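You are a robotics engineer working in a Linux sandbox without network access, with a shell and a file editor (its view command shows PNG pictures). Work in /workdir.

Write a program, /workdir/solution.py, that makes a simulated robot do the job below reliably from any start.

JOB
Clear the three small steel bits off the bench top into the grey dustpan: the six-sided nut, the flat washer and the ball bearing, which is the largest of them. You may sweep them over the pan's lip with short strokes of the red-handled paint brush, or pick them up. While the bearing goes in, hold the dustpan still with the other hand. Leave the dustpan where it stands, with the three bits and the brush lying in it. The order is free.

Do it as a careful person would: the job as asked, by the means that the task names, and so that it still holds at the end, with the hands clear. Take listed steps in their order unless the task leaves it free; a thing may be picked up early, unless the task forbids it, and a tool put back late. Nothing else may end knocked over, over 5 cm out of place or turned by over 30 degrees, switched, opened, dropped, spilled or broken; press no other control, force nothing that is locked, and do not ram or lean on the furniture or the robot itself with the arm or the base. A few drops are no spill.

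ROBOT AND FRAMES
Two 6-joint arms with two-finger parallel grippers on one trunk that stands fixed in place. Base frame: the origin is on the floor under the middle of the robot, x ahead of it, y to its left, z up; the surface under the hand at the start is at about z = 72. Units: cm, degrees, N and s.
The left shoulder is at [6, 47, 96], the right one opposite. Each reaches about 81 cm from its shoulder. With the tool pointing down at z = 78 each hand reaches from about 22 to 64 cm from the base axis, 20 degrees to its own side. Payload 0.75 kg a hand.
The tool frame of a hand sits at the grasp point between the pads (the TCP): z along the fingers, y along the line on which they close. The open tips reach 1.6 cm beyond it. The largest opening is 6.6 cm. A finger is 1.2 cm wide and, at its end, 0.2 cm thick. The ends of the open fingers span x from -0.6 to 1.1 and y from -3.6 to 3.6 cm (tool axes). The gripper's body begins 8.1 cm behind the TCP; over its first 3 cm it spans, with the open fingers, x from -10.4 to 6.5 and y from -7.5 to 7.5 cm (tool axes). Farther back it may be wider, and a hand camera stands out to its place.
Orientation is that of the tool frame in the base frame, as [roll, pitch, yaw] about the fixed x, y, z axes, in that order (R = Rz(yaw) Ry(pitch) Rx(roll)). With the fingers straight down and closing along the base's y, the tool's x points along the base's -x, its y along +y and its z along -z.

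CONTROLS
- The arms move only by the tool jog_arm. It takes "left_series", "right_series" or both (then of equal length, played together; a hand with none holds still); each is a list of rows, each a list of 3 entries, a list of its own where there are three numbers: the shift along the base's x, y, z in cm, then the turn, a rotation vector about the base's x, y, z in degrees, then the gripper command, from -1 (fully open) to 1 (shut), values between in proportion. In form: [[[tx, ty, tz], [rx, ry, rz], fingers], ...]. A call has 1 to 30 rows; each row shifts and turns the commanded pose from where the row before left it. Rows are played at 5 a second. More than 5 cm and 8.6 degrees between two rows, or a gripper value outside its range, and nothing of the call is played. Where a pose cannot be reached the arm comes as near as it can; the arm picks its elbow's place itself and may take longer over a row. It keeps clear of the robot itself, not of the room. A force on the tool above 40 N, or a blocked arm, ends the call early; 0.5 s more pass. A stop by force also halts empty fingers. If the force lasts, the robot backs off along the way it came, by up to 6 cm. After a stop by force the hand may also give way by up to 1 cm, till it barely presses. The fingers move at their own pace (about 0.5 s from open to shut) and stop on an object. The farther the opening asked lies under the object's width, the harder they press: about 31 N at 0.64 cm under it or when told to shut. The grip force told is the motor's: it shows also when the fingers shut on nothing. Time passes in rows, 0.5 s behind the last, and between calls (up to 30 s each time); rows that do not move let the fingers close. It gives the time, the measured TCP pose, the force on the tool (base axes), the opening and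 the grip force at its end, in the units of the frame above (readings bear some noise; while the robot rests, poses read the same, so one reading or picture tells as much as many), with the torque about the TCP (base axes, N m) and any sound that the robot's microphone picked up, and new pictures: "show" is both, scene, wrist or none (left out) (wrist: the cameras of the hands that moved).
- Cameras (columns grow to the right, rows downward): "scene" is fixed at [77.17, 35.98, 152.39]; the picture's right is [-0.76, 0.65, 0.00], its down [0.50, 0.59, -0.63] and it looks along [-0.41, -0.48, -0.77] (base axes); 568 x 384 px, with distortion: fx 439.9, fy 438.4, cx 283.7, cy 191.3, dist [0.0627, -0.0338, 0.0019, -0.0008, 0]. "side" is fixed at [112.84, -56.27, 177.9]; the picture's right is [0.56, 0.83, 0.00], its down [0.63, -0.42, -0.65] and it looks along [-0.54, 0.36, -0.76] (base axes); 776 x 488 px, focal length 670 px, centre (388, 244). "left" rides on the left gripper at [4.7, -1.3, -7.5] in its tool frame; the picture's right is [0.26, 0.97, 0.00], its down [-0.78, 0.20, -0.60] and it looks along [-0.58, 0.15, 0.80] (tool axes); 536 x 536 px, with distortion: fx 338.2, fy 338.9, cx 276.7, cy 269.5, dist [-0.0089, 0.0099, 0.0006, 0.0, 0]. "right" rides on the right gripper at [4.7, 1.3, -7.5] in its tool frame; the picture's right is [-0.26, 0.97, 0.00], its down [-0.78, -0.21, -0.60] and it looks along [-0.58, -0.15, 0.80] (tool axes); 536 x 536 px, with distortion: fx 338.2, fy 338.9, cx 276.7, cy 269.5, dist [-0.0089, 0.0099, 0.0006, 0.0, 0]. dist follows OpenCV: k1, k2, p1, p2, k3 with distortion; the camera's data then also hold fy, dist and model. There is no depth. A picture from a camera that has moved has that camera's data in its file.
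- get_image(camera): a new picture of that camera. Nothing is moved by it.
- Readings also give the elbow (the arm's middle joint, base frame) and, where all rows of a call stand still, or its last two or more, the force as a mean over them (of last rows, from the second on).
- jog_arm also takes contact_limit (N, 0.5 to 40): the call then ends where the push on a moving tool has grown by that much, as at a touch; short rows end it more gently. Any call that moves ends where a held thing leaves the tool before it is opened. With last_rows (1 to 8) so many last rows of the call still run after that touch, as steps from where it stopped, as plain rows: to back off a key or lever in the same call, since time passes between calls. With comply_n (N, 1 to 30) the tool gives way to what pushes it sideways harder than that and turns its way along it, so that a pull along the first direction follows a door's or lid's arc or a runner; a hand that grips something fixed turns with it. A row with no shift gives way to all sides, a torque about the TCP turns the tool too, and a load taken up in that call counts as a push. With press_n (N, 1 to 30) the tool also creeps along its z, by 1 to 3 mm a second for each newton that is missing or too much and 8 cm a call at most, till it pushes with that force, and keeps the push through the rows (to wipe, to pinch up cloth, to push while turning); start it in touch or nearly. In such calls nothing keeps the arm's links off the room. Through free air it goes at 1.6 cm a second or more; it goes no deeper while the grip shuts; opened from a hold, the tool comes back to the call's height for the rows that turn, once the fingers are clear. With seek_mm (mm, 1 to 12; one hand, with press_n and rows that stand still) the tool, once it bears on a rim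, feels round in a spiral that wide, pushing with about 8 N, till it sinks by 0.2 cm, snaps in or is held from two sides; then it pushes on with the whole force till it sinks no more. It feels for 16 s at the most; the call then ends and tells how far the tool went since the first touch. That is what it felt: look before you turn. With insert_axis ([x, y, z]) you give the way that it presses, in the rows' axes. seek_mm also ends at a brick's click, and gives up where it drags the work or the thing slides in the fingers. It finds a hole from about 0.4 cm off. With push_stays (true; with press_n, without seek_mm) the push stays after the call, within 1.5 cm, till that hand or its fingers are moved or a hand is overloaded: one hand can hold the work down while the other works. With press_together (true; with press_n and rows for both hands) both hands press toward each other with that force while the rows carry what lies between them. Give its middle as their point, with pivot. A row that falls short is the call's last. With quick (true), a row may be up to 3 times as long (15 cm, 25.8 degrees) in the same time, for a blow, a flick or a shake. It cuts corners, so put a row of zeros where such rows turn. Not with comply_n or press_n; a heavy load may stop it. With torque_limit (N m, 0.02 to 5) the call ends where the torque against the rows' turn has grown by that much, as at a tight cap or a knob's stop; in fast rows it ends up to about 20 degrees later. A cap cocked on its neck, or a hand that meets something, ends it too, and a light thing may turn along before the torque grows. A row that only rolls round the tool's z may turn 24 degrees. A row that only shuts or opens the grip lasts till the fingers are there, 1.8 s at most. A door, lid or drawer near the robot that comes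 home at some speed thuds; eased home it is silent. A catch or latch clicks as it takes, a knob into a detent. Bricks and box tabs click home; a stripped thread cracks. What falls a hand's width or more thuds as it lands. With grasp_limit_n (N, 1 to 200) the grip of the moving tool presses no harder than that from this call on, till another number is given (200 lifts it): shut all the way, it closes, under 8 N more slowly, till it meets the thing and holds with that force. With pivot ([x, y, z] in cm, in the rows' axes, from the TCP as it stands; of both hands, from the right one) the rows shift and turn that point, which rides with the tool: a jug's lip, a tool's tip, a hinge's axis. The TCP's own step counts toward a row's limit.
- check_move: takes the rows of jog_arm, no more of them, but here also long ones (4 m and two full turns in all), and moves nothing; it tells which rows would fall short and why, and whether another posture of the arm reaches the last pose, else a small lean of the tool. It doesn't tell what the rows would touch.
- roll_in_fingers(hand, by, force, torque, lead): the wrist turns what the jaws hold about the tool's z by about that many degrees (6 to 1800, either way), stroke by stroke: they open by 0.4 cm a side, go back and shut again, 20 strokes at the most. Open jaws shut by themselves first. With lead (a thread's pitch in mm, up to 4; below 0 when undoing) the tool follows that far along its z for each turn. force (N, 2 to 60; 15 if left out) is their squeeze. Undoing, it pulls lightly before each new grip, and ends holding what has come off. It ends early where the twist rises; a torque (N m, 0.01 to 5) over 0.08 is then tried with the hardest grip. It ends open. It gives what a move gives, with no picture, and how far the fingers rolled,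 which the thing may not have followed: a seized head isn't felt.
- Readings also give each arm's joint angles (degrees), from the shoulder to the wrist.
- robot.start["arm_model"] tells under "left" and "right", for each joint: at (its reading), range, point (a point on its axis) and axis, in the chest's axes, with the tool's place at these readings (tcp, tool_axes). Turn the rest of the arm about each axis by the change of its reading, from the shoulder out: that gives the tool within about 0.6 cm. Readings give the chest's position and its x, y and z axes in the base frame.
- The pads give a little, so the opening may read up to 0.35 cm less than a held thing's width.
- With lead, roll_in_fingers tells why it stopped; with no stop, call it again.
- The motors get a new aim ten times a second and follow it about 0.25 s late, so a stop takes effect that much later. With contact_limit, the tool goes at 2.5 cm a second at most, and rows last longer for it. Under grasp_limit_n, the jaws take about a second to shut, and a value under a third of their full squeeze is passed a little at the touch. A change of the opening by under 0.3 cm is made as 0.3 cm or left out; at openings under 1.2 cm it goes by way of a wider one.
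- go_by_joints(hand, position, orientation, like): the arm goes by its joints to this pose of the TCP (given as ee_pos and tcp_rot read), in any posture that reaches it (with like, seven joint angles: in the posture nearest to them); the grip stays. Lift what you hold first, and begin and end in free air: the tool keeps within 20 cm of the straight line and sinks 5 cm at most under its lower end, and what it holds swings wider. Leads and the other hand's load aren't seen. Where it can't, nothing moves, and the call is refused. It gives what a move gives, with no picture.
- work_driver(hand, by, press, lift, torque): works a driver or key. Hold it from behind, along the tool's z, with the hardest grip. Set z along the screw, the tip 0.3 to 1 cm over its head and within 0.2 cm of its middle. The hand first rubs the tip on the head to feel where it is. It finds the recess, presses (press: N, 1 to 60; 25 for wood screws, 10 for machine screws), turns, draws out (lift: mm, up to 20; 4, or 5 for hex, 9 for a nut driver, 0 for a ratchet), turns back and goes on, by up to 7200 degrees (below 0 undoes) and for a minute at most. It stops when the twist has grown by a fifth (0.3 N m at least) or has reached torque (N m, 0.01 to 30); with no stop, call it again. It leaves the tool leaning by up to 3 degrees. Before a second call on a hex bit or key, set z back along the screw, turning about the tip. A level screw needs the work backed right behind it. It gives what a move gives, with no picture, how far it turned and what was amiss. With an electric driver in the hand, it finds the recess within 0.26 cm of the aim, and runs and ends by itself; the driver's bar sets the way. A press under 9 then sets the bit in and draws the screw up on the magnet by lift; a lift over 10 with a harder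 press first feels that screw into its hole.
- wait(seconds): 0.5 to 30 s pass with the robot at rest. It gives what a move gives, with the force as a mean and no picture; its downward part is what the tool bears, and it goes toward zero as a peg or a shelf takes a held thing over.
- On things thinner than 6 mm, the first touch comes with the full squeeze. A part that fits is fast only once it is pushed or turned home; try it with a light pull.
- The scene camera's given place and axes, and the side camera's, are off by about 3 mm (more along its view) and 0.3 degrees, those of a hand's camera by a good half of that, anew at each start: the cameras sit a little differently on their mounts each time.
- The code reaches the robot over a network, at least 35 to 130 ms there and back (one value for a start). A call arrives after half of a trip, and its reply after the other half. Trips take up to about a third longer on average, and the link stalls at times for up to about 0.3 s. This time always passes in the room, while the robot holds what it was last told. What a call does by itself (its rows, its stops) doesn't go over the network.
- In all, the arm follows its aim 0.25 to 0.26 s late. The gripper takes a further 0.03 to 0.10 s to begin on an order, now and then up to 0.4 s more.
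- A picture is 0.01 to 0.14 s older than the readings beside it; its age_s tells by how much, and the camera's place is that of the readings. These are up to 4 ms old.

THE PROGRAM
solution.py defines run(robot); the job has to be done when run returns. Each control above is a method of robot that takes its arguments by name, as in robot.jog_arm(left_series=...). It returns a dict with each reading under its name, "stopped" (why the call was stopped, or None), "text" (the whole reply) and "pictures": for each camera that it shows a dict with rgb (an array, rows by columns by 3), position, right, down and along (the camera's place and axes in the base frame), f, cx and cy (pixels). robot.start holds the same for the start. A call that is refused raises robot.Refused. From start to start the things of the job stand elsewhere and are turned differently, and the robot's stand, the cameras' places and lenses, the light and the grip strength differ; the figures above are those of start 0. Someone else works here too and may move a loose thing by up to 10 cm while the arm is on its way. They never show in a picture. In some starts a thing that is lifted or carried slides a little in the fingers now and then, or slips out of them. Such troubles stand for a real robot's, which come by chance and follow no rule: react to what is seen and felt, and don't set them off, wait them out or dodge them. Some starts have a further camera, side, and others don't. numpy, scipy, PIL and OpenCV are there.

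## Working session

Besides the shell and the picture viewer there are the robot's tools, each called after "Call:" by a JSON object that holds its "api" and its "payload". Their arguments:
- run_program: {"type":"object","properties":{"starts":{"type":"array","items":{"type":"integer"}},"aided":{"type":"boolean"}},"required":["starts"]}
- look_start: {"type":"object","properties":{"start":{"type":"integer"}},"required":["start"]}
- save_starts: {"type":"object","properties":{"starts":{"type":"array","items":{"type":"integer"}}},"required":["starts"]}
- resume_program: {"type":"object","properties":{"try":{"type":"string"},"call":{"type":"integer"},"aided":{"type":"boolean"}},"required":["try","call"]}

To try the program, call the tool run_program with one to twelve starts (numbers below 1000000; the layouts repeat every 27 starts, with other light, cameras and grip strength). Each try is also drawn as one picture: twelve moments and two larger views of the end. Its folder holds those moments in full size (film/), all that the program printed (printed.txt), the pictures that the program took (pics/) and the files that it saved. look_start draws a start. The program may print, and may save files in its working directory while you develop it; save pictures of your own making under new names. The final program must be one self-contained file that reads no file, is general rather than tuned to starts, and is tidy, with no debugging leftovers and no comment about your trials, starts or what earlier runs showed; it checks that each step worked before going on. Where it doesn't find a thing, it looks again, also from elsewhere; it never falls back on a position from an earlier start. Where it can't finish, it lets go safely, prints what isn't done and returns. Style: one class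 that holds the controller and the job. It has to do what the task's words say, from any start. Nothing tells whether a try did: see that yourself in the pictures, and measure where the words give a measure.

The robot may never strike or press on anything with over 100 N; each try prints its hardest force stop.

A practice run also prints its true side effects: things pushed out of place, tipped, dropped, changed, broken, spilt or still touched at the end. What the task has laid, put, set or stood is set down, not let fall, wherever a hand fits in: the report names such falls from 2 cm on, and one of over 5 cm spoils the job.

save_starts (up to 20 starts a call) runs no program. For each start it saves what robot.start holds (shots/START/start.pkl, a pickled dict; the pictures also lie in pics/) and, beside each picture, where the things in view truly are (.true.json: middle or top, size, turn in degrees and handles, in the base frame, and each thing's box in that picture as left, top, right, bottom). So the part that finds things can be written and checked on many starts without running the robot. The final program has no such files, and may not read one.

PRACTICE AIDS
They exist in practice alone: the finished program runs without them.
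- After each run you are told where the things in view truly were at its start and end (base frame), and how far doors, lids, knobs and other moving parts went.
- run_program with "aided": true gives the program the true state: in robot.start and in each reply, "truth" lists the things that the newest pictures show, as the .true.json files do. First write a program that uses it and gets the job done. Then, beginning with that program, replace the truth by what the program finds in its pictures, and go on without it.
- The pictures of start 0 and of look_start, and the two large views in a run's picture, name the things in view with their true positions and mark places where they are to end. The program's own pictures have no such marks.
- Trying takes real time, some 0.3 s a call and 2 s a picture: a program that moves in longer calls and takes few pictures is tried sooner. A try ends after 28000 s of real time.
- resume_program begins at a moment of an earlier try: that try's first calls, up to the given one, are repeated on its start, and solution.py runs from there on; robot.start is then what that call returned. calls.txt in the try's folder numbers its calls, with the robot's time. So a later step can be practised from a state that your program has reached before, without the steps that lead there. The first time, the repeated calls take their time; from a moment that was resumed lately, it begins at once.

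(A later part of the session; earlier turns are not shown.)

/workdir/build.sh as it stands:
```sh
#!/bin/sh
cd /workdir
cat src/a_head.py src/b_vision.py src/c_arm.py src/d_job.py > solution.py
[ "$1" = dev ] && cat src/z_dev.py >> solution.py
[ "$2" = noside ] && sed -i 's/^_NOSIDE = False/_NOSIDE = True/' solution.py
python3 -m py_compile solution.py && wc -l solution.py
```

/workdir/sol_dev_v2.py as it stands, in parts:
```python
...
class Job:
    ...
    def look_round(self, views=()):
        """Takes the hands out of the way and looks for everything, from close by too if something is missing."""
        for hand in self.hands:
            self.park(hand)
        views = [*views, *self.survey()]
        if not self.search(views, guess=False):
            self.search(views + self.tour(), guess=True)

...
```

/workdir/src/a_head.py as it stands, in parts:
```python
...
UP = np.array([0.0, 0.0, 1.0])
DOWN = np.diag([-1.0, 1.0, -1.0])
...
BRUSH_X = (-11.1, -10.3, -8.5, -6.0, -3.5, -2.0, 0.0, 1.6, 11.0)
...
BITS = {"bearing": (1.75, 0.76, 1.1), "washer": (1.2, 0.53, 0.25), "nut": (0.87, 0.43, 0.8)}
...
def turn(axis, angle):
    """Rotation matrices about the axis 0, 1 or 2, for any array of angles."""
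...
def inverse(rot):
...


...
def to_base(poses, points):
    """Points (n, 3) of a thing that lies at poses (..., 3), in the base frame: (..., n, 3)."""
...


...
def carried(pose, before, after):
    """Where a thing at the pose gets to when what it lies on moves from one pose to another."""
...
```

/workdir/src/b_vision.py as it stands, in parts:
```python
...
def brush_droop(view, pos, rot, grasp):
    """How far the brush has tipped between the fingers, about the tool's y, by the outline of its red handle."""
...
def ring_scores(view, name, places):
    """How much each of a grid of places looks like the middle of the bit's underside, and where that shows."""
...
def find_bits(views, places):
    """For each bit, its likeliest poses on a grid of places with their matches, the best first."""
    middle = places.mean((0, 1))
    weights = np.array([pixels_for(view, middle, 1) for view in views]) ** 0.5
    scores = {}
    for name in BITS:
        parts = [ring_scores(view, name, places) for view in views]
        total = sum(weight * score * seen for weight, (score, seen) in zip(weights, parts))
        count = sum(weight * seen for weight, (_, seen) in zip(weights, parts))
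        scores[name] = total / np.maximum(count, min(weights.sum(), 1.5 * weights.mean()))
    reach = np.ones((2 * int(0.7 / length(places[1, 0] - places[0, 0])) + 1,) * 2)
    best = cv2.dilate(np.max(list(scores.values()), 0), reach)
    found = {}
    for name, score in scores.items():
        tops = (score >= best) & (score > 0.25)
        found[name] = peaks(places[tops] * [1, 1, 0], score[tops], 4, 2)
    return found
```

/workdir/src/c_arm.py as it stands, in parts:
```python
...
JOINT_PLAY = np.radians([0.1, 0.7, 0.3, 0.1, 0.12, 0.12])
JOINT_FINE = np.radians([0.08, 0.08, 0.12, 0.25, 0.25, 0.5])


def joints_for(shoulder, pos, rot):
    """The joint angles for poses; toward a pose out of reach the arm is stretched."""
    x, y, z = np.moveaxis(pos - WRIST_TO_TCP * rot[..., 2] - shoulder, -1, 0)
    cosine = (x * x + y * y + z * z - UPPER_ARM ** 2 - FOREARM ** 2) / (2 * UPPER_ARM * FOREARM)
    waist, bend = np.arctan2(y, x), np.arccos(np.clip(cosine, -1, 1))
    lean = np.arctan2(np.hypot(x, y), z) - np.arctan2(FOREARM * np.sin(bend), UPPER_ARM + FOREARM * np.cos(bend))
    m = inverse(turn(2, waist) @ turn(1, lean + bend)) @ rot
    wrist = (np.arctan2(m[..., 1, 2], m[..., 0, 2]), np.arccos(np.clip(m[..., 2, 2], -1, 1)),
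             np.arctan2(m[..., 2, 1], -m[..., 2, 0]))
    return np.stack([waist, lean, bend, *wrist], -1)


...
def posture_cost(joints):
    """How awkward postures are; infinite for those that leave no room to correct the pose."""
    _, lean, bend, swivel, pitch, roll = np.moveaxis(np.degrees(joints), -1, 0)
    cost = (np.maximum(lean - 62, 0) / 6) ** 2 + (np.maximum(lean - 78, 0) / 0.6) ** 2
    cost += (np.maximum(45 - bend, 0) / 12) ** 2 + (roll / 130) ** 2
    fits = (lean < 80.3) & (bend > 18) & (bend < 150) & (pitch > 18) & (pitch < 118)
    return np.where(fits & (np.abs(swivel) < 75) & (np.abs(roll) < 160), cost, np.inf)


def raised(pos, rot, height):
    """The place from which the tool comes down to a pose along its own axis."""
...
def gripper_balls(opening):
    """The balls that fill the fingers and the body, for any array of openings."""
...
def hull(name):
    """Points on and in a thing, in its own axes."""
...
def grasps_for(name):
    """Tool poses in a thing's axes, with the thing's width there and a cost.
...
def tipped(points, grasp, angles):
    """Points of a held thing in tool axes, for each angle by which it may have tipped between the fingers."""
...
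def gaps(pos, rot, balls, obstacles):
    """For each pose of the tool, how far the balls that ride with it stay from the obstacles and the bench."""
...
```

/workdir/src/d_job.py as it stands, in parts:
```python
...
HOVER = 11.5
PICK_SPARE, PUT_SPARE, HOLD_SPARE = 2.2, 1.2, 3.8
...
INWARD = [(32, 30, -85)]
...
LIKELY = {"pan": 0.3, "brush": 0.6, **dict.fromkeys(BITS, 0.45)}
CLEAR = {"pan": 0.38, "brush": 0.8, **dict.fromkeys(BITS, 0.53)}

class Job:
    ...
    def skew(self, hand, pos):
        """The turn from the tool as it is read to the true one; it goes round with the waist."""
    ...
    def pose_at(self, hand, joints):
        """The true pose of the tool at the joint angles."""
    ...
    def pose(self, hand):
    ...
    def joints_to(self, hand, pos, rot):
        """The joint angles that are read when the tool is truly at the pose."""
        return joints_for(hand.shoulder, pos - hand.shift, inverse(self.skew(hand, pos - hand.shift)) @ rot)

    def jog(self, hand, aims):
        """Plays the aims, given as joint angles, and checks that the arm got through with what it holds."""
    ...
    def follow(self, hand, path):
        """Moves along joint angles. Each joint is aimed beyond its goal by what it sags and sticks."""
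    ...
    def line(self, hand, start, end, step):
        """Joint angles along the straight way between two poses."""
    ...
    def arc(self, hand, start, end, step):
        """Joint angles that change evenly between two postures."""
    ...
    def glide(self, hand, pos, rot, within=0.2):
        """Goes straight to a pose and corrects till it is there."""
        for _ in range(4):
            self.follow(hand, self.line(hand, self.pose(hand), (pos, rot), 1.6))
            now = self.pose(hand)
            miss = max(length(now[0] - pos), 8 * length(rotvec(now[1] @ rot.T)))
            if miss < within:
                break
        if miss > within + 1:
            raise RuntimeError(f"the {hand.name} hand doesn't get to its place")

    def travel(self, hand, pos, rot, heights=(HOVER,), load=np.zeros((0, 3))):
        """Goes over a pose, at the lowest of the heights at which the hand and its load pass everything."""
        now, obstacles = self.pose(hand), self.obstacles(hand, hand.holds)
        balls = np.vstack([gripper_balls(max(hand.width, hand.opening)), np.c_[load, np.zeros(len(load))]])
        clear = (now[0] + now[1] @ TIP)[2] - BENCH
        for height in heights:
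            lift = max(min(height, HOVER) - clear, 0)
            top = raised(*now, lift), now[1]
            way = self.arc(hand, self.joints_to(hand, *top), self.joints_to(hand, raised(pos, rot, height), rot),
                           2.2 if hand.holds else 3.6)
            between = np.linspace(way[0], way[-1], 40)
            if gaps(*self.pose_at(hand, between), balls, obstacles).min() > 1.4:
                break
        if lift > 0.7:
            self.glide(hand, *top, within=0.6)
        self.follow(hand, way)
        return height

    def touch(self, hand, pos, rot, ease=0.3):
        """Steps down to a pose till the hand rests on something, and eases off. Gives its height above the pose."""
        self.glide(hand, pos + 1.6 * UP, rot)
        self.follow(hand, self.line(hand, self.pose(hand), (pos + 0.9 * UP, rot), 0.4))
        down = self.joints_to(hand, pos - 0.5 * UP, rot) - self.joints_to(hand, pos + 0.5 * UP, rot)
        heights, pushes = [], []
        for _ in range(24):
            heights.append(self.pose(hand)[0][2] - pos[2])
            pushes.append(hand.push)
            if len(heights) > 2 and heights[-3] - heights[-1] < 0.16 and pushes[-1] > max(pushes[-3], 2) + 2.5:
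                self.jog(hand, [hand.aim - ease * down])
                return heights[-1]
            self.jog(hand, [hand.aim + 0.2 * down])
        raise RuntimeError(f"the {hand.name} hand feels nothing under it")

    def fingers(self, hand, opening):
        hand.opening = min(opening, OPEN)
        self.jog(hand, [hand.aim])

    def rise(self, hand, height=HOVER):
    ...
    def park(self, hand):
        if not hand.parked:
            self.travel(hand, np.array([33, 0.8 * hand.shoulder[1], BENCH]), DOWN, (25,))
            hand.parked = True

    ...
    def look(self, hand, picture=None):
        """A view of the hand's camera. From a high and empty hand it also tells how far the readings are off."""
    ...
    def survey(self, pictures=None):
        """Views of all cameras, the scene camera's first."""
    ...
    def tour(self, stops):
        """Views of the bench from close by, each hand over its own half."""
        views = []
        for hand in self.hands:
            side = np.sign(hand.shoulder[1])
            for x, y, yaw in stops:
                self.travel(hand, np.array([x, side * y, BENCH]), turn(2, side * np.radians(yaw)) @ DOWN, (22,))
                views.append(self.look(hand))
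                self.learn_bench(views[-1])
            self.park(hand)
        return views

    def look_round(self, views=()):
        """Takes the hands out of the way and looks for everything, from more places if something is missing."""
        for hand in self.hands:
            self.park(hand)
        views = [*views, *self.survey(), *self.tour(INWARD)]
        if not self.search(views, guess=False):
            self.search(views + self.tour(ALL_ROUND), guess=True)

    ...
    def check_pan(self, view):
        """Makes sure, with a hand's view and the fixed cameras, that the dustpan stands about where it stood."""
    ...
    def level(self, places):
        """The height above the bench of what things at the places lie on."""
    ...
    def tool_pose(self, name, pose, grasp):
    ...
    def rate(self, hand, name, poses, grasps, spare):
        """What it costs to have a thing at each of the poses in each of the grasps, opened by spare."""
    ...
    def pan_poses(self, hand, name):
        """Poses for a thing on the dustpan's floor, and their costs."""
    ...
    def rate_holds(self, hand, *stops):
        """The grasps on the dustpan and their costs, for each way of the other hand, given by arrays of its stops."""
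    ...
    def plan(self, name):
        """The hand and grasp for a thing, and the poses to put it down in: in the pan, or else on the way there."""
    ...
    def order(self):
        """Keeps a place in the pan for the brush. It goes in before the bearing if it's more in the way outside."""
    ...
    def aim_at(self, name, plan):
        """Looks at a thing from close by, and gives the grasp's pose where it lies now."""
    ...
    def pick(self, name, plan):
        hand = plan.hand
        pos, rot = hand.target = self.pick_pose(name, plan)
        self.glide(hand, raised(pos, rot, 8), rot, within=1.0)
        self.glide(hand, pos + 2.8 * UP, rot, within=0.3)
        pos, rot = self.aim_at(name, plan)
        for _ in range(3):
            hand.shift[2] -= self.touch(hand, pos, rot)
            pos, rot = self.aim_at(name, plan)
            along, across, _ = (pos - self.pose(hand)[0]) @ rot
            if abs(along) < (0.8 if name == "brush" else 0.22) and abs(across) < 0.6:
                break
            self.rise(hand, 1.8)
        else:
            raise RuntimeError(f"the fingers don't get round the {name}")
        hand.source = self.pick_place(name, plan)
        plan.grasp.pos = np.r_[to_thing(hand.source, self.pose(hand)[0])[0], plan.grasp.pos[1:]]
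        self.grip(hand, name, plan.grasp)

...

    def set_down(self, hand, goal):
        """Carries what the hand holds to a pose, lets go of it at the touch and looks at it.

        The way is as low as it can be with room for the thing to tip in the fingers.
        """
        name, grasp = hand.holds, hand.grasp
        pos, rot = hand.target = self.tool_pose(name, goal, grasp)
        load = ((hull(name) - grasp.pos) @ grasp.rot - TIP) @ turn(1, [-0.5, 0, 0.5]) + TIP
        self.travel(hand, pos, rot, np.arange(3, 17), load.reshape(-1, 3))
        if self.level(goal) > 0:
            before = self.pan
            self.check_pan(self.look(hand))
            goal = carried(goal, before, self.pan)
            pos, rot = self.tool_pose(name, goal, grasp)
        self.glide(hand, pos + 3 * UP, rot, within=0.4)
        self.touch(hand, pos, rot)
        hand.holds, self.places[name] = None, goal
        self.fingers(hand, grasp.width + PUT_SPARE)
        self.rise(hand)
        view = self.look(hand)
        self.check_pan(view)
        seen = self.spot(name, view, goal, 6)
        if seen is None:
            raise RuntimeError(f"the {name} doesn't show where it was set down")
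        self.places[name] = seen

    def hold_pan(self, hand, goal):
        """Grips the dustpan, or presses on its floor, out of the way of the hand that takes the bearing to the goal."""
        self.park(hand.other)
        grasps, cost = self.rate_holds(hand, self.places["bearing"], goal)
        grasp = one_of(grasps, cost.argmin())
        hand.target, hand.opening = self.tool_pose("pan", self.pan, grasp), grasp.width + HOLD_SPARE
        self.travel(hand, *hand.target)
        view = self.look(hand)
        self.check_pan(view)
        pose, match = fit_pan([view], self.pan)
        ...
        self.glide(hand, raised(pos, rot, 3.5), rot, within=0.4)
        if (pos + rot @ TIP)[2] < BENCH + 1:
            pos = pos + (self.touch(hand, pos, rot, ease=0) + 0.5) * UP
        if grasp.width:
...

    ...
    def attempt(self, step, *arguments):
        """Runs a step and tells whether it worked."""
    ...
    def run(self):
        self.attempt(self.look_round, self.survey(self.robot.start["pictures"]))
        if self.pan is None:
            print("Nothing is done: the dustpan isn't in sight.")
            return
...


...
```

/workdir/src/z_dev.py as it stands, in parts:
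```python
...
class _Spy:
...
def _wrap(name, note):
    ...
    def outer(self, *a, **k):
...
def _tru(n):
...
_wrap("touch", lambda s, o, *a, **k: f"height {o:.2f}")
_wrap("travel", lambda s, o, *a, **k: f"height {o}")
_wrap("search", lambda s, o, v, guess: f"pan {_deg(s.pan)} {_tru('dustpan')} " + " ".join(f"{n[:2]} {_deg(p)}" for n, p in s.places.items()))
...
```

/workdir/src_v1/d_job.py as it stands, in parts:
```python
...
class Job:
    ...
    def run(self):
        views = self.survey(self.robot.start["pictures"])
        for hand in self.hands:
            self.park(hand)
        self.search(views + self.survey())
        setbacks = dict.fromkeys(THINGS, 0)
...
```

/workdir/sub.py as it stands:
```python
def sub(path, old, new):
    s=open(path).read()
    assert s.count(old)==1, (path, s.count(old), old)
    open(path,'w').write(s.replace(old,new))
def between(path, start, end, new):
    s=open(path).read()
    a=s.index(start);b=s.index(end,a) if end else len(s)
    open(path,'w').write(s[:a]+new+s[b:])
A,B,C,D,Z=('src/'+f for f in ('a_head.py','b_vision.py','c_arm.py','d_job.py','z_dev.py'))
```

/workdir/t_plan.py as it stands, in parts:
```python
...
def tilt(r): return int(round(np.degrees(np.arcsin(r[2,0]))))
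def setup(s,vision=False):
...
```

```bash
cd /workdir && cat runs/011_start126/printed.txt | tail -5; tail -5 runs/011_start126/log.txt | cut -c1-200; ls runs/011_start126; cp -r src src_v2
cat > /tmp/e1.py <<'EOF'
from sub import *
# 1. less memory in find_bits
sub(B,'''        parts = [ring_scores(view, name, places) for view in views]
        total = sum(weight * score * seen for weight, (score, seen) in zip(weights, parts))
        count = sum(weight * seen for weight, (_, seen) in zip(weights, parts))
''','''        total = count = 0
        for view, weight in zip(views, weights):
            score, seen = ring_scores(view, name, places)
            total, count = total + weight * score * seen, count + weight * seen
''')
sub(D,'"brush": 0.8, **','"brush": 0.72, **')
sub(D,'''        views = [*views, *self.survey(), *self.tour(INWARD)]
''','''        views = [*views, *self.survey()]
''')
sub(D,'''        self.attempt(self.look_round, self.survey(self.robot.start["pictures"]))
''','''        views = self.survey(self.robot.start["pictures"])
        self.attempt(self.tour, INWARD)
        self.attempt(self.look_round, views)
''')
sub(D,'''        """Views of the bench from close by, each hand over its own half."""
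        views = []
        for hand in self.hands:
            side''','''        """Views of the bench from close by, each hand over its own half."""
        views = []
        for hand in self.hands:
            self.park(hand.other)
            side''')
sub(D,"turn(2, side * np.radians(yaw)) @ DOWN, (22,))","turn(2, side * np.radians(yaw)) @ DOWN, 22)")
sub(D,"DOWN, (25,))","DOWN, 25)")
# 2. travel and carry
between(D,'    def travel(','    def touch(','''    def travel(self, hand, pos, rot, height=HOVER):
        """Brings the empty hand to a height over a pose."""
        self.rise(hand)
        self.follow(hand, self.arc(hand, hand.joints, self.joints_to(hand, raised(pos, rot, height), rot), 3.6))

    def carry(self, hand, pos, rot):
        """Takes what the hand holds straight up and over a pose, just high enough however it may tip in the fingers."""
        load = tipped(hull(hand.holds), hand.grasp, np.linspace(-1.4, 1.4, 7)).reshape(-1, 3)
        balls = np.vstack([gripper_balls(hand.width), np.c_[load, np.zeros(len(load))]])
        now, obstacles = self.pose(hand), self.obstacles(hand, hand.holds)
        for height in range(3, 24):
            lift = self.line(hand, now, (now[0] + max(pos[2] + height - now[0][2], 0) * UP, now[1]), 1.6)
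            way = self.arc(hand, lift[-1], self.joints_to(hand, pos + height * UP, rot), 2.2)
            if gaps(*self.pose_at(hand, np.linspace(lift[-1], way[-1], 40)), balls, obstacles).min() > 1.4:
                break
        self.follow(hand, lift)
        self.follow(hand, way)
        return height

''')
# 3. least bend
sub(C,'''def joints_for(shoulder, pos, rot):
    """The joint angles for poses; toward a pose out of reach the arm is stretched."""''','''def joints_for(shoulder, pos, rot, least_bend=0.0):
    """The joint angles for poses; toward a pose out of reach the arm is stretched to the least bend."""''')
sub(C,"np.arccos(np.clip(cosine, -1, 1))\n    lean","np.arccos(np.clip(cosine, -1, np.cos(least_bend)))\n    lean")
sub(C,'''JOINT_FINE = np.radians([0.08, 0.08, 0.12, 0.25, 0.25, 0.5])
''','''JOINT_FINE = np.radians([0.08, 0.08, 0.12, 0.25, 0.25, 0.5])

# With a straighter elbow, the joints' friction reads as a force that stops the arm.
LEAST_BEND = np.radians(26)
''')
sub(C,'''    cost += (np.maximum(45 - bend, 0) / 12) ** 2 + (roll / 130) ** 2
    fits = (lean < 80.3) & (bend > 18) &''','''    cost += (np.maximum(45 - bend, 0) / 12) ** 2 + (np.maximum(32 - bend, 0) / 2) ** 2 + (roll / 130) ** 2
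    fits = (lean < 80.3) & (bend > np.degrees(LEAST_BEND) + 0.5) &''')
sub(D,'''        return joints_for(hand.shoulder, pos - hand.shift, inverse(self.skew(hand, pos - hand.shift)) @ rot)
''','''        pos = pos - hand.shift
        return joints_for(hand.shoulder, pos, inverse(self.skew(hand, pos)) @ rot, LEAST_BEND)
''')
# 4. touch
between(D,'    def touch(','    def fingers(','''    def touch(self, hand, pos, rot, press=0.1):
        """Steps down to a pose till the hand rests on something, and eases off. Gives its height above the pose."""
        self.glide(hand, pos + 1.6 * UP, rot)
        self.follow(hand, self.line(hand, self.pose(hand), (pos + 0.9 * UP, rot), 0.4))
        down = self.joints_to(hand, pos - 0.5 * UP, rot) - self.joints_to(hand, pos + 0.5 * UP, rot)
        heights, pushes = [], []
        for _ in range(24):
            heights.append(self.pose(hand)[0][2] - pos[2])
            pushes.append(hand.push)
            # Till the joints have broken loose, their friction feels like a touch.
            steps = 2 if heights[0] - heights[-1] > 0.25 else 5
            if len(heights) > steps and heights[-3] - heights[-1] < 0.16 and pushes[-1] > max(pushes[-3], 2) + 2.5:
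                self.jog(hand, [hand.aim - (0.2 * steps - press) * down])
                return heights[-1]
            self.jog(hand, [hand.aim + 0.2 * down])
        raise RuntimeError(f"the {hand.name} hand feels nothing under it")

''')
sub(D,"self.touch(hand, pos, rot, ease=0)","self.touch(hand, pos, rot, press=0.4)")
# 5. pick
sub(D,'''        for _ in range(3):
            hand.shift[2] -= self.touch(hand, pos, rot)
            pos, rot = self.aim_at(name, plan)
            along, across, _ = (pos - self.pose(hand)[0]) @ rot
            if abs(along) < (0.8 if name == "brush" else 0.22) and abs(across) < 0.6:
                break
            self.rise(hand, 1.8)
''','''        for _ in range(4):
            hand.shift[2] -= self.touch(hand, pos, rot)
            pos, rot = self.aim_at(name, plan)
            along, across, _ = (pos - self.pose(hand)[0]) @ rot
            if abs(along) < (0.8 if name == "brush" else 0.2 + 0.2 * BITS[name][2]) and abs(across) < 0.6:
                break
            self.rise(hand, 3.0)
''')
between(D,'    def set_down(','        self.glide(hand, pos + 3 * UP','''    def level_brush(self, hand, droop, pos, rot):
        """Lowers the brush, which has tipped in the fingers, toward a pose, so that its low end stays where it lands."""
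        ends = np.outer((BRUSH_X[0], BRUSH_X[-1]), (1, 0, 0))
        ends = tipped(ends, hand.grasp, np.linspace(droop, 0, 12)) @ rot.T
        low = ends[:, ends[0, :, 2].argmin()]
        way = (pos + low[-1] - low)[low[:, 2] < low[-1, 2] - 3]
        if len(way):
            self.follow(hand, self.line(hand, self.pose(hand), (way[0] + 2 * UP, rot), 1.6))
            self.follow(hand, self.joints_to(hand, way, rot))

    def set_down(self, hand, goal):
        """Carries what the hand holds to a pose, lets go of it at the touch and looks at it."""
        name, grasp = hand.holds, hand.grasp
        pos, rot = hand.target = self.tool_pose(name, goal, grasp)
        self.carry(hand, pos, rot)
        view = self.look(hand)
        if self.level(goal) > 0:
            before = self.pan
            self.check_pan(view)
            goal = carried(goal, before, self.pan)
            pos, rot = self.tool_pose(name, goal, grasp)
        if name == "brush":
            self.level_brush(hand, brush_droop(view, *self.pose(hand), grasp), pos, rot)
''')
sub(Z,'_wrap("travel", lambda s, o, *a, **k: f"height {o}")','_wrap("carry", lambda s, o, *a, **k: f"height {o}")\n_wrap("level_brush", lambda s, o, h, d, p, r: f"droop {np.degrees(d):.0f} truth {_tru(\'brush\')}")\n_wrap("aim_at", lambda s, o, n, p: f"miss {(o[0] - s.pose(p.hand)[0]) @ o[1]}")')
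EOF
python3 /tmp/e1.py 2>&1 || PYTHONPATH=. python3 /tmp/e1.py; ./build.sh dev noside; grep -n "def look_round" -A8 src/d_job.py
```

```text
    follow r n21 at [ 33.05 -37.65  97.09] miss [ 0.05 -0.04  0.09] 2.8 sag [-0.53 -0.61 -0.14  0.86  0.82 -0.86] F[12.8, 5.1, 2.4] w6.6
    travel height 25
> search  [call 37 t=79.2]
  fit_pan [ 43.02  -2.12 -86.72] -> [ 43.02  -2.2  -86.72] 0.47
  locate_pan [ 43.02  -2.2  -86.72] 0.47 was [ 43.02  -2.12 -86.72] truth ([43.6, -2.0, 75.2], -87.0, 0)
calls.txt
film
film.png
log.txt
pics
printed.txt
solution.py
1419 solution.py
262:    def look_round(self, views=()):
263-        """Takes the hands out of the way and looks for everything, from more places if something is missing."""
264-        for hand in self.hands:
265-            self.park(hand)
266-        views = [*views, *self.survey()]
267-        if not self.search(views, guess=False):
268-            self.search(views + self.tour(ALL_ROUND), guess=True)
269-
270-    def search(self, views, guess):
```

```bash
cd /workdir && cat runs/011_start126/printed.txt; (python3 t_plan.py "range(0,14)" > o1.txt 2>&1 & python3 t_plan.py "range(14,27)" > o2.txt 2>&1; wait); cat o1.txt o2.txt | sed 's/ \+/ /g'
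```

```text
0 hold[ 0.6 12.1]t5a60 |be l c11 t25 a61,75 [ 9.3 -6. ] |br r c4 t-5 a62,65 [5. 0.]60 |wa l c23 t35 a73,60 [30. 0.]RELAY |wa r c0 t0 a64,65 [0.9 4.8] |nu l c18 t15 a67,74 [10.5 -9.6] 11s
1 hold[-14.9 0. ]t0a52 |be l c1 t5 a42,56 [0.9 4.8] |br r c10 t10 a70,75 [ 5. -1.]60 |wa l c3 t5 a51,66 [-0.3 -1.2] |nu l c2 t15 a42,59 [3.3 9.6] 10s
2 hold[-14.9 0. ]t5a44 |be l c13 t-15 a53,73 [3.3 8.4] |br r c7 t10 a67,73 [ 5. -1.]60 |wa l c18 t35 a54,76 [0.9 4.8] |nu l c16 t0 a55,64 [30. 0.]RELAY |nu r c6 t10 a64,68 [ 0.9 -0. ] 7s
3 hold[-14.9 0. ]t5a54 |be l c0 t0 a33,59 [3.3 7.2] |br r c10 t25 a69,68 [ 6. -1.]60 |wa l c4 t10 a67,65 [0.9 1.2] |nu l c4 t5 a42,60 [-0.3 6. ] 10s
4 hold[-14.9 0. ]t5a43 |be l c7 t10 a45,68 [3.3 8.4] |br r c3 t0 a66,63 [ 5. -1.]60 |wa l c13 t30 a62,73 [0.9 4.8] |nu r c7 t25 a68,60 [ 8.1 -6. ] 9s
5 hold[-14.1 0. ]t0a41 |be l c0 t0 a34,56 [8.1 7.2] |br r c22 t20F a76,62 [ 7. -2.]128 |wa l c5 t0 a67,58 [10.5 2.4] |nu l c5 t20 a63,69 [ 3.3 -7.2] 11s
6 hold[-14.9 0. ]t5a62 |be l c5 t20 a52,69 [4.5 7.2] |br r c36 t40F a61,78 [ 7. -1.]-128 |wa l c9 t25 a63,73 [3.3 2.4] |nu l c9 t10 a44,74 [0.9 6. ] 8s
7 hold[-14.9 0. ]t5a44 |be l c4 t0 a37,70 [3.3 8.4] |br r c4 t-5 a54,70 [ 5. -1.]60 |wa l c7 t0 a64,71 [-0.3 6. ] |nu l c9 t10 a64,71 [2.1 3.6] 8s
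8 hold[-3.7 -9. ]t25a73 |be l c2 t-5 a42,66 [0.9 4.8] |br r c31 t0 a67,59 [ 34. -10.]RELAY-95 |br l c21 t25 a68,77 [8. 0.]-83 |wa l c4 t15 a63,69 [ 2.1 -1.2] |nu l c6 t5 a52,68 [2.1 9.6] 9s
9 hold[ 0.6 12.1]t5a60 |be l c0 t0 a40,59 [ 8.1 -8.4] |br r c7 t0 a55,66 [6. 1.]-120 |wa l c3 t0 a51,64 [10.5 -2.4] |nu l c7 t25 a56,71 [-0.3 2.4] 9s
10 hold[-15. 0.]t20a69 |be l c4 t-5 a33,71 [0.9 4.8] |br r c33 t0F a66,44 [ 32. -16.]RELAY-87 |br l c20 t30 a70,77 [ 8. -0.]-90 |wa l c8 t20 a51,72 [ 3.3 -0. ] |nu l c6 t10 a44,66 [3.3 8.4] 7s
11 hold[ 8.9 12.1]t10a67 |be l c0 t0 a38,62 [ 8.1 -6. ] |br r c18 t30F a67,69 [5. 1.]52 |wa l c4 t-5 a65,62 [ 9.3 -1.2] |nu l c5 t10 a67,65 [ 5.7 -9.6] 7s
12 hold[ 0.6 12.1]t0a70 |be l c3 t10 a37,68 [ 9.3 -7.2] |br r c14 t25 a50,71 [6. 1.]-120 |wa l c7 t-15 a67,63 [10.5 -1.2] |nu l c10 t25 a58,75 [4.5 8.4] 5s
13 hold[-15. 0.]t20a66 |be l c6 t10 a42,71 [2.1 4.8] |br r c40 t25F a76,64 [38. -8.]RELAY-58 |br l c16 t30 a63,75 [8. 0.]-90 |wa l c10 t0 a53,70 [2.1 9.6] |nu l c10 t20 a49,74 [ 3.3 -0. ] 10s
14 hold[ 0.6 12.1]t5a60 |be l c2 t15 a40,59 [ 8.1 -8.4] |br r c6 t0 a48,63 [6. 1.]-120 |wa l c3 t0 a53,58 [10.5 -2.4] |nu l c3 t15 a54,66 [2.1 4.8] 11s
15 hold[-14.9 0. ]t0a50 |be l c2 t0 a54,70 [0.9 4.8] |br r c1 t0 a54,61 [ 5. -1.]60 |wa l c5 t5 a51,64 [3.3 8.4] |nu l c9 t10 a47,73 [ 0.9 -0. ] 10s
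16 hold[13.5 12.1]t30a78 |be l c1 t0 a42,64 [ 9.3 -7.2] |br r c29 t-5 a64,65 [34. 4.]RELAY-92 |br l c17 t0 a66,76 [7. 1.]-128 |wa l c7 t25 a62,71 [5.7 8.4] |nu l c5 t0 a38,66 [10.5 -2.4] 10s
17 hold[-14.9 0. ]t5a62 |be l c1 t0 a38,66 [3.3 7.2] |br r c15 t25 a42,77 [ 6. -1.]60 |wa l c4 t10 a64,69 [0.9 3.6] |nu l c7 t15 a46,67 [ 2.1 -0. ] 8s
18 |be l c19 t15 a40,68 [28. 2.]RELAY hold[-14.9 0. ]t15a50 |be r c1 t5 a65,62 [ 3.3 -7.2] |br r c1 t0 a50,58 [ 7. -1.]120 |wa l c9 t10 a53,75 [ 0.9 -2.4] |nu l c11 t5 a59,71 [-0.3 -6. ] 11s
19 hold[ 0.6 12.1]t0a58 |be l c2 t5 a36,65 [ 8.1 -8.4] |br r c6 t10 a48,67 [5. 0.]60 |wa l c4 t-10 a55,71 [ 9.3 -3.6] |nu l c9 t20 a40,63 [ 5.7 -6. ] 8s
20 hold[-14.9 0. ]t0a41 |be l c0 t0 a37,61 [8.1 6. ] |br r c5 t0 a46,62 [5. 0.]-60 |wa l c4 t5 a53,63 [5.7 9.6] |nu l c2 t0 a42,62 [10.5 1.2] 13s
21 hold[ 0.6 12.1]t5a55 |be l c1 t10 a38,60 [ 8.1 -8.4] |br r c5 t-5 a50,68 [5. 0.]60 |wa l c0 t0 a53,61 [ 9.3 -3.6] |nu l c4 t15 a55,67 [-0.3 -0. ] 11s
22 hold[ 13.5 -12.1]t20a44 |be l c7 t10 a51,72 [ 0.9 -4.8] |br r c1 t0 a54,61 [ 6. -1.]120 |wa l c11 t25 a63,73 [ 4.5 -7.2] |nu l c19 t20 a62,68 [ 2.1 -8.4] 9s
23 hold[-14.1 0. ]t0a58 |be l c0 t0 a36,52 [8.1 7.2] |br r c16 t20 a73,72 [5. 1.]-60 |wa l c2 t10 a57,65 [-0.3 -0. ] |nu l c2 t0 a40,54 [10.5 2.4] 9s
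24 hold[ 0.6 12.1]t5a54 |be l c0 t0 a39,60 [ 8.1 -8.4] |br r c4 t0 a45,64 [ 5. -0.]60 |wa l c1 t-5 a55,65 [ 9.3 -3.6] |nu l c6 t0 a46,65 [ 5.7 -6. ] 12s
25 hold[-14.9 0. ]t5a41 |be l c6 t-5 a46,71 [3.3 8.4] |br r c3 t0 a53,64 [ 5. -1.]60 |wa l c11 t25 a61,70 [0.9 4.8] |nu l c19 t25 a62,71 [0.9 1.2] 9s
26 hold[ 0.6 -12.1]t10a68 |be l c2 t5 a37,68 [2.1 4.8] |br r c21 t30F a59,76 [7. 0.]-97 |wa l c1 t0 a45,69 [ 0.9 -1.2] |nu l c3 t5 a37,69 [ 0.9 -6. ] 8s
```

```bash
cd /workdir && cat > t_x.py <<'EOF'
from t_plan import *
for s in eval(sys.argv[1]):
    J=setup(s,True);J.order()
    n='bearing';p=J.plan(n)
    print(s,'pan',np.r_[J.pan[:2],np.degrees(J.pan[2])],'bearing',J.places[n],'plan',p.hand.name,round(p.cost,1),p.direct)
    for h in J.hands:
        G,c=J.rate_holds(h);c=c.ravel()
        seen=set()
        for i in np.argsort(c)[:40]:
            key=(tuple(np.round(G.pos[i][:2]/3)),G.width[i])
            if key in seen or not np.isfinite(c[i]) or len(seen)>3: continue
            seen.add(key)
            q=np.degrees(J.joints_to(h,to_base(J.pan,G.pos[i][None])[0],turn(2,J.pan[2])@G.rot[i]))
            print('   hold',h.name,G.pos[i],'w',G.width[i],'t',tilt(G.rot[i]),'c',round(c[i],1),q)
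        goals,cost=J.pan_poses(h,n);g=grasps_for(n)
        put=J.rate(h,n,goals,g,PUT_SPARE)+cost[:,None]+g.cost
        print('   put',h.name,round(put.min(),1))
EOF
python3 t_x.py "[16,43,8,22,10,26]"
```

```text
16 pan [ 59.9  11.6 172. ] bearing [41.9 40.9 -0.3] plan left 24.5 True
   hold left [  8.1 -12.1   2. ] w 0.2 t 0 c 6.1 [-25.1  62.7  59.7   0.   57.6 -17.1]
   hold left [  5.6 -12.1   3.2] w 0.2 t 0 c 6.6 [-24.4  66.1  50.1   0.   63.9 -16.4]
   hold left [  3.2 -12.1   4. ] w 0.2 t -5 c 7.7 [-24.1  66.9  46.9   1.6  61.4 -16.8]
   hold left [ 10.6 -12.1   2. ] w 0.2 t 0 c 8.1 [-26.   58.6  68.2   0.   53.2 -18. ]
   put left 0.8
   hold right [13.5 12.1  1.8] w 0.2 t 30 c 23.7 [ 59.9  77.8  34.4 -32.4  59.9 -97.5]
   hold right [13.5 12.1  1.7] w 0.2 t 35 c 24.9 [ 61.2  77.5  37.2 -39.1  58.2 -91.7]
   hold right [12.5  8.5  1.8] w 0.0 t 30 c 39.2 [ 47.2  76.7  36.7  24.3  43.9 130.9]
   put right 39.9Traceback (most recent call last):
  File "/workdir/t_x.py", line 3, in <module>
    J=setup(s,True);J.order()
  File "/workdir/t_plan.py", line 9, in setup
    st=load(s);T=truth(s);J=Job(SimpleNamespace(start=st))
  File "/workdir/lib0.py", line 3, in load
    def load(s): return pickle.load(open(f'shots/{s}/start.pkl','rb'))
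                                    ~~~~^^^^^^^^^^^^^^^^^^^^^^^^^^^^^
FileNotFoundError: [Errno 2] No such file or directory: 'shots/43/start.pkl'
```

```bash
cd /workdir && grep -h "grip pan" runs/*/log.txt | sed 's/ \+/ /g' | sort | uniq -c | sort -k1nr | head -40; for r in 009_start43 010_start124 011_start124; do echo == $r; grep -n "hold_pan" -A28 runs/$r/log.txt | grep -v "fit_pan\|jog " | sed 's/ \+/ /g; s/sag \[[^]]*\]//' | cut -c1-170 | head -42; done
```

```text
      7  grip pan [-14.89 0. 5.08] tilt 5 w 2.16
      3  grip pan [-14.96 0. 5.01] tilt 20 w 2.14
      1  grip pan [ 0.56 -12.1 4.47] tilt 15 w 0.25
      1  grip pan [ 0.61 12.1 4.5 ] tilt 5 w 0.25
      1  grip pan [ 0.61 12.1 4.5 ] tilt 5 w 0.26
      1  grip pan [ 0.64 12.1 4.5 ] tilt 0 w 0.26
      1  grip pan [ 8.92 12.1 1.94] tilt 10 w 0.26
      1  grip pan [-11.64 0. 4.86] tilt 0 w 2.14
      1  grip pan [-14.14 0. 5.07] tilt 0 w 2.14
      1  grip pan [-14.14 0. 5.07] tilt 0 w 2.15
      1  grip pan [-14.14 0. 5.07] tilt 0 w 2.18
      1  grip pan [-14.86 0. 5.07] tilt 0 w 2.0
      1  grip pan [-14.89 0. 5.08] tilt 5 w 2.14
      1  grip pan [-14.94 0. 5.05] tilt 15 w 2.16
      1  grip pan [-14.96 0. 5.01] tilt 20 w 2.16
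      1  grip pan [-3.7 -9. 4.64] tilt 30 w 0.26
      1  grip pan [-9.89 0. 4.65] tilt 5 w 2.16
      1  grip pan [11.51 12.1 2.27] tilt 35 w 0.27
== 009_start43
29: > hold_pan [call 6 t=5.9]
30- follow r n15 at [44.72 -2.03 84.04] miss [-0.43 -0.36 -1.25] 3.1  F[-13.9, -15.1, 4.1] w3.79
31- travel height 11.5
32- look #4 r z84.2 reg shift [ 0.14 -0.9 0. ] twist [ 1.51 -0.91 0.55]
34- locate_pan [ 59.68 11.38 172.29] 0.58 was [ 59.64 11.58 172.01] truth ([59.9, 11.6, 75.2], 172.0, 0)
36- follow r n6 at [45.85 2.19 77.31] miss [ 0.05 -0.21 0.02] 0.6  F[-18.1, -19.6, 4.5] w3.79
37- > touch [call 11 t=40.2]
38- follow r n2 at [45.97 4.34 75.32] miss [-0.11 -0.06 -0.07] 0.4  F[-18.9, -22.9, 5.8] w3.79
39- follow r n2 at [45.95 4.46 74.68] miss [-0.13 0.06 -0.01] 0.5  F[-16.5, -19.3, 6.5] w3.79
50- touch height 0.09
51- plan bearing left cost 1.1 direct True tilt 0 w3.5 yaw 350 goal [ 9.3 -8.4]
52- follow l n5 at [41.63 40.93 85.03] miss [-0.33 0.29 -0.07] 0.8  F[-14.3, 1.5, 1.4] w5.71
53- travel height 11.5
54- look #5 l z85.0 reg shift [-0.2 -0.08 0.02] twist [-1.2 -1.6 3.66]
55- bits bearing:41.6/40.8=0.83 washer:48.8/47.4=0.48 nut:36.9/38.0=0.82,53.9/33.6=0.29
56- spot bearing near [41.6 40.7 0. ] -> [41.62 40.78 0. ] truth ([41.9, 40.9, 72.5], -16.0, 0)
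57- > pick bearing [call 25 t=52.7]
== 010_start124
28: > hold_pan [call 5 t=6.0]
29- follow r n25 at [39.69 1.21 85.12] miss [-0.3 -0.36 -0.77] 2.7  F[-11.0, -23.9, 1.8] w3.99
30- travel height 11.5
31- look #4 r z85.1 reg shift [ 0.89 -0.55 -0.79] twist [2.29 5.05 2.08]
33- locate_pan [ 60.12 11.52 172.01] 0.54 was [ 60.2 11.22 172.81] truth ([59.9, 11.6, 75.2], 172.0, 0)
35- follow r n5 at [43.18 1.22 77.99] miss [-0.32 -0.03 0.09] 0.7  F[-3.8, -4.8, 5.4] w3.99
36- follow r n3 at [44.88 0.9 74.3 ] miss [-0.24 -0.17 -0.1 ] 0.4  F[-13.6, -20.8, 7.2] w3.99
37- follow r n1 at [45.15 1.25 74.42] miss [0.03 0.18 0.02] 0.7  F[-14.6, -25.5, 6.4] w3.99
38- fingers r 0.0 -> 0.0 at [45.15 1.27 74.46] F[-14.3, -25.0, 5.4] 25.8
39: ! hold_pan the fingers missed the pan
40- ! sight the fingers missed the pan
41- ! put_away the fingers missed the pan
42- fingers r 2.4 -> 2.39 at [45.18 1.23 74.43] F[-7.1, -11.7, 5.0] 0.1
43- follow r n8 at [40.65 1.95 83.73] miss [ 0.24 0.21 -1.07] 1.0  F[12.1, 22.9, -6.1] w2.39
44- follow r n1 at [40.44 1.71 84.87] miss [ 0.03 -0.03 0.07] 0.3  F[13.7, 27.1, -2.7] w2.39
45-> put_away bearing [call 15 t=41.1]
46- > sight bearing [call 15 t=41.1]
47- plan bearing left cost 24.1 direct True tilt 0 w3.5 yaw 350 goal [ 8.1 -8.4]
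48: > hold_pan [call 15 t=41.1]
49- follow r n26 at [41.8 1.97 86.23] miss [0.16 0.07 0.04] 3.4  F[-8.3, -17.2, -4.0] w3.99
50- travel height 11.5
51- look #5 r z87.0 reg shift [ 0.41 -0.65 -1.02] twist [0.38 2.41 1.56]
53- locate_pan [ 60.32 11.32 172.81] 0.58 was [ 60.12 11.52 172.01] truth ([59.9, 11.6, 75.2], 172.0, 0)
55- follow r n6 at [44.41 1.26 79.09] miss [-0.06 0.1 0.91] 1.2  F[-16.8, -27.3, 2.1] w3.99
56- follow r n1 at [44.48 1.14 78.23] miss [ 0.01 -0.02 0.05] 0.5  F[-17.0, -28.6, 2.3] w3.99
57- follow r n3 at [45.74 0.78 74.53] miss [ 0. -0.22 -0.15] 0.3  F[-12.2, -16.9, 5.1] w3.99
58- follow r n1 at [45.89 0.94 74.73] miss [ 0.15 -0.06 0.05] 0.2  F[-18.4, -28.5, 4.5] w3.99
59- fingers r 0.0 -> 0.0 at [45.93 0.92 74.71] F[-17.1, -27.0, 4.3] 25.6
60: ! hold_pan the fingers missed the pan
61- ! sight the fingers missed the pan
62- ! put_away the fingers missed the pan
63- fingers r 2.4 -> 2.39 at [45.94 0.9 74.69] F[-16.6, -27.2, 4.4] 0.0
64- follow r n7 at [42.1 1.43 83.85] miss [-0.04 0.06 -1.27] 1.6  F[2.9, 4.4, -7.1] w2.39
65- follow r n1 at [42.2 1.55 85.27] miss [0.06 0.18 0.15] 0.4  F[18.5, 31.6, -1.8] w2.39
66-> put_away bearing [call 26 t=60.6]
67- > sight bearing [call 26 t=60.6]
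68- plan bearing left cost 26.7 direct True tilt 0 w3.5 yaw 350 goal [ 8.1 -8.4]
69: > hold_pan [call 26 t=60.6]
70- follow r n25 at [40.25 1.72 86.29] miss [0.14 0.04 0.4 ] 2.4  F[9.6, 19.4, -3.4] w3.99
71- travel height 11.5
72- look #6 r z87.3 reg shift [ 1.09 -0.78 -0.84] twist [3.6 3.51 2.48]
74- locate_pan [ 59.94 11.4 172.81] 0.55 was [ 60.32 11.32 172.81] truth ([59.9, 11.6, 75.2], 172.0, 0)
== 011_start124
41: > hold_pan [call 11 t=21.5]
42- follow r n25 at [37.02 1.36 83.8 ] miss [-0.27 -0.63 -1.42] 3.4  F[-8.6, -22.7, 2.7] w3.99
43- travel height 11.5
44- look #6 r z83.9 REGFAIL shift [-0.06 -0.45 -0.12] twist [ 2.44 -0.23 1.07]
46- locate_pan [ 60.24 11.52 171.66] 0.52 was [ 60.2 11.3 172.81] truth ([59.9, 11.6, 75.2], 172.0, 0)
48- follow r n6 at [42.16 2.73 77.38] miss [-0.29 0.04 0.16] 0.4  F[-12.1, -22.9, 5.4] w3.99
49- > touch [call 15 t=56.4]
50- follow r n3 at [44.85 2.34 75.41] miss [-0.02 0.02 0.09] 0.2  F[-14.9, -27.6, 7.4] w3.99
51- follow r n2 at [45.12 2.79 75.91] miss [0.25 0.47 1.29] 1.1  F[-14.9, -29.5, 5.4] w3.99
54- TEXT None | time_s: 61.6 / left_ee_pos: [33.01, 38.41, 97.05] / left_tcp_rot: [178.5, -0.4, 176.3] / left_wrist_force: [2.5, -1.3, -1.2] / left_wrist_torque: [-0.04, 
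55- ! touch the right hand's move ended early (out of reach)
56: ! hold_pan the right hand's move ended early (out of reach)
57- ! sight the right hand's move ended early (out of reach)
58- ! put_away the right hand's move ended early (out of reach)
59- follow r n7 at [38.86 3.7 82.76] miss [ 0.13 0.17 -1.84] 1.2  F[10.0, 25.2, -6.9] w3.99
60- follow r n2 at [38.73 3.39 84.44] miss [-0. -0.14 -0.16] 0.8  F[-1.1, -3.2, -9.3] w3.99
61-> put_away bearing [call 22 t=65.0]
62- > sight bearing [call 22 t=65.0]
63- plan bearing left cost 41.6 direct True tilt 0 w3.5 yaw 350 goal [ 9.3 -8.4]
64: > hold_pan [call 22 t=65.0]
65- follow r n41 at [45.59 -1.54 85.78] miss [-0.08 0.11 0.49] 1.8  F[18.3, 18.6, -4.3] w3.69
66- travel height 11.5
67- look #7 r z85.9 reg shift [ 0.93 -0.82 0.17] twist [ 1.37 -0.86 0.81]
69- locate_pan [ 59.78 11.3 171.43] 0.59 was [ 60.24 11.52 171.66] truth ([59.5, 11.6, 75.2], 171.0, 0)
71- follow r n7 at [45.79 2.79 78.42] miss [0.04 0.3 1.13] 1.0  F[-12.9, -15.3, 5.3] w3.69
72- follow r n1 at [45.99 2.38 77.24] miss [ 0.24 -0.11 -0.05] 0.4  F[-17.4, -17.9, 4.6] w3.69
73- > touch [call 28 t=81.4]
74- follow r n2 at [46.01 4.41 75.4 ] miss [-0.05 -0.08 0.01] 0.1  F[-19.4, -21.3, 5.5] w3.69
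75- follow r n2 at [46.1 4.59 74.72] miss [0.04 0.1 0.03] 0.1  F[-20.1, -22.7, 5.6] w3.69
83- touch height 0.32
84- plan bearing left cost 1.1 direct True tilt 0 w3.5 yaw 350 goal [ 9.3 -8.4]
85- follow l n5 at [41.86 40.81 85. ] miss [-0.5 0.27 -0.1 ] 0.7  F[-14.1, 2.0, 2.4] w5.7
86- travel height 11.5
87- look #8 l z84.9 reg shift [ 0.04 -0.34 0.12] twist [-0.53 -2.03 3.95]
88- bits bearing:42.0/40.7=0.84 washer:49.1/47.3=0.41 nut:37.2/37.8=0.82,54.4/33.5=0.27
89- spot bearing near [42. 40.6 0. ] -> [41.96 40.68 0. ] truth ([41.9, 40.9, 72.5], -16.0, 0)
90- > pick bearing [call 39 t=92.7]
91- follow l n3 at [42.41 40.47 81.62] miss [ 0.1 -0.15 0.02] 0.5  F[3.8, 0.7, 6.6] w5.7
92- follow l n4 at [42.15 40.53 76.36] miss [-0.16 -0.09 -0.04] 0.7  F[-6.2, 0.4, 7.2] w5.7
--
155: > hold_pan [call 84 t=137.5]
156- follow l n5 at [33.03 37.62 97.59] miss [0.03 0.02 0.59] 1.3  F[14.9, -3.8, 0.5] w5.7
```

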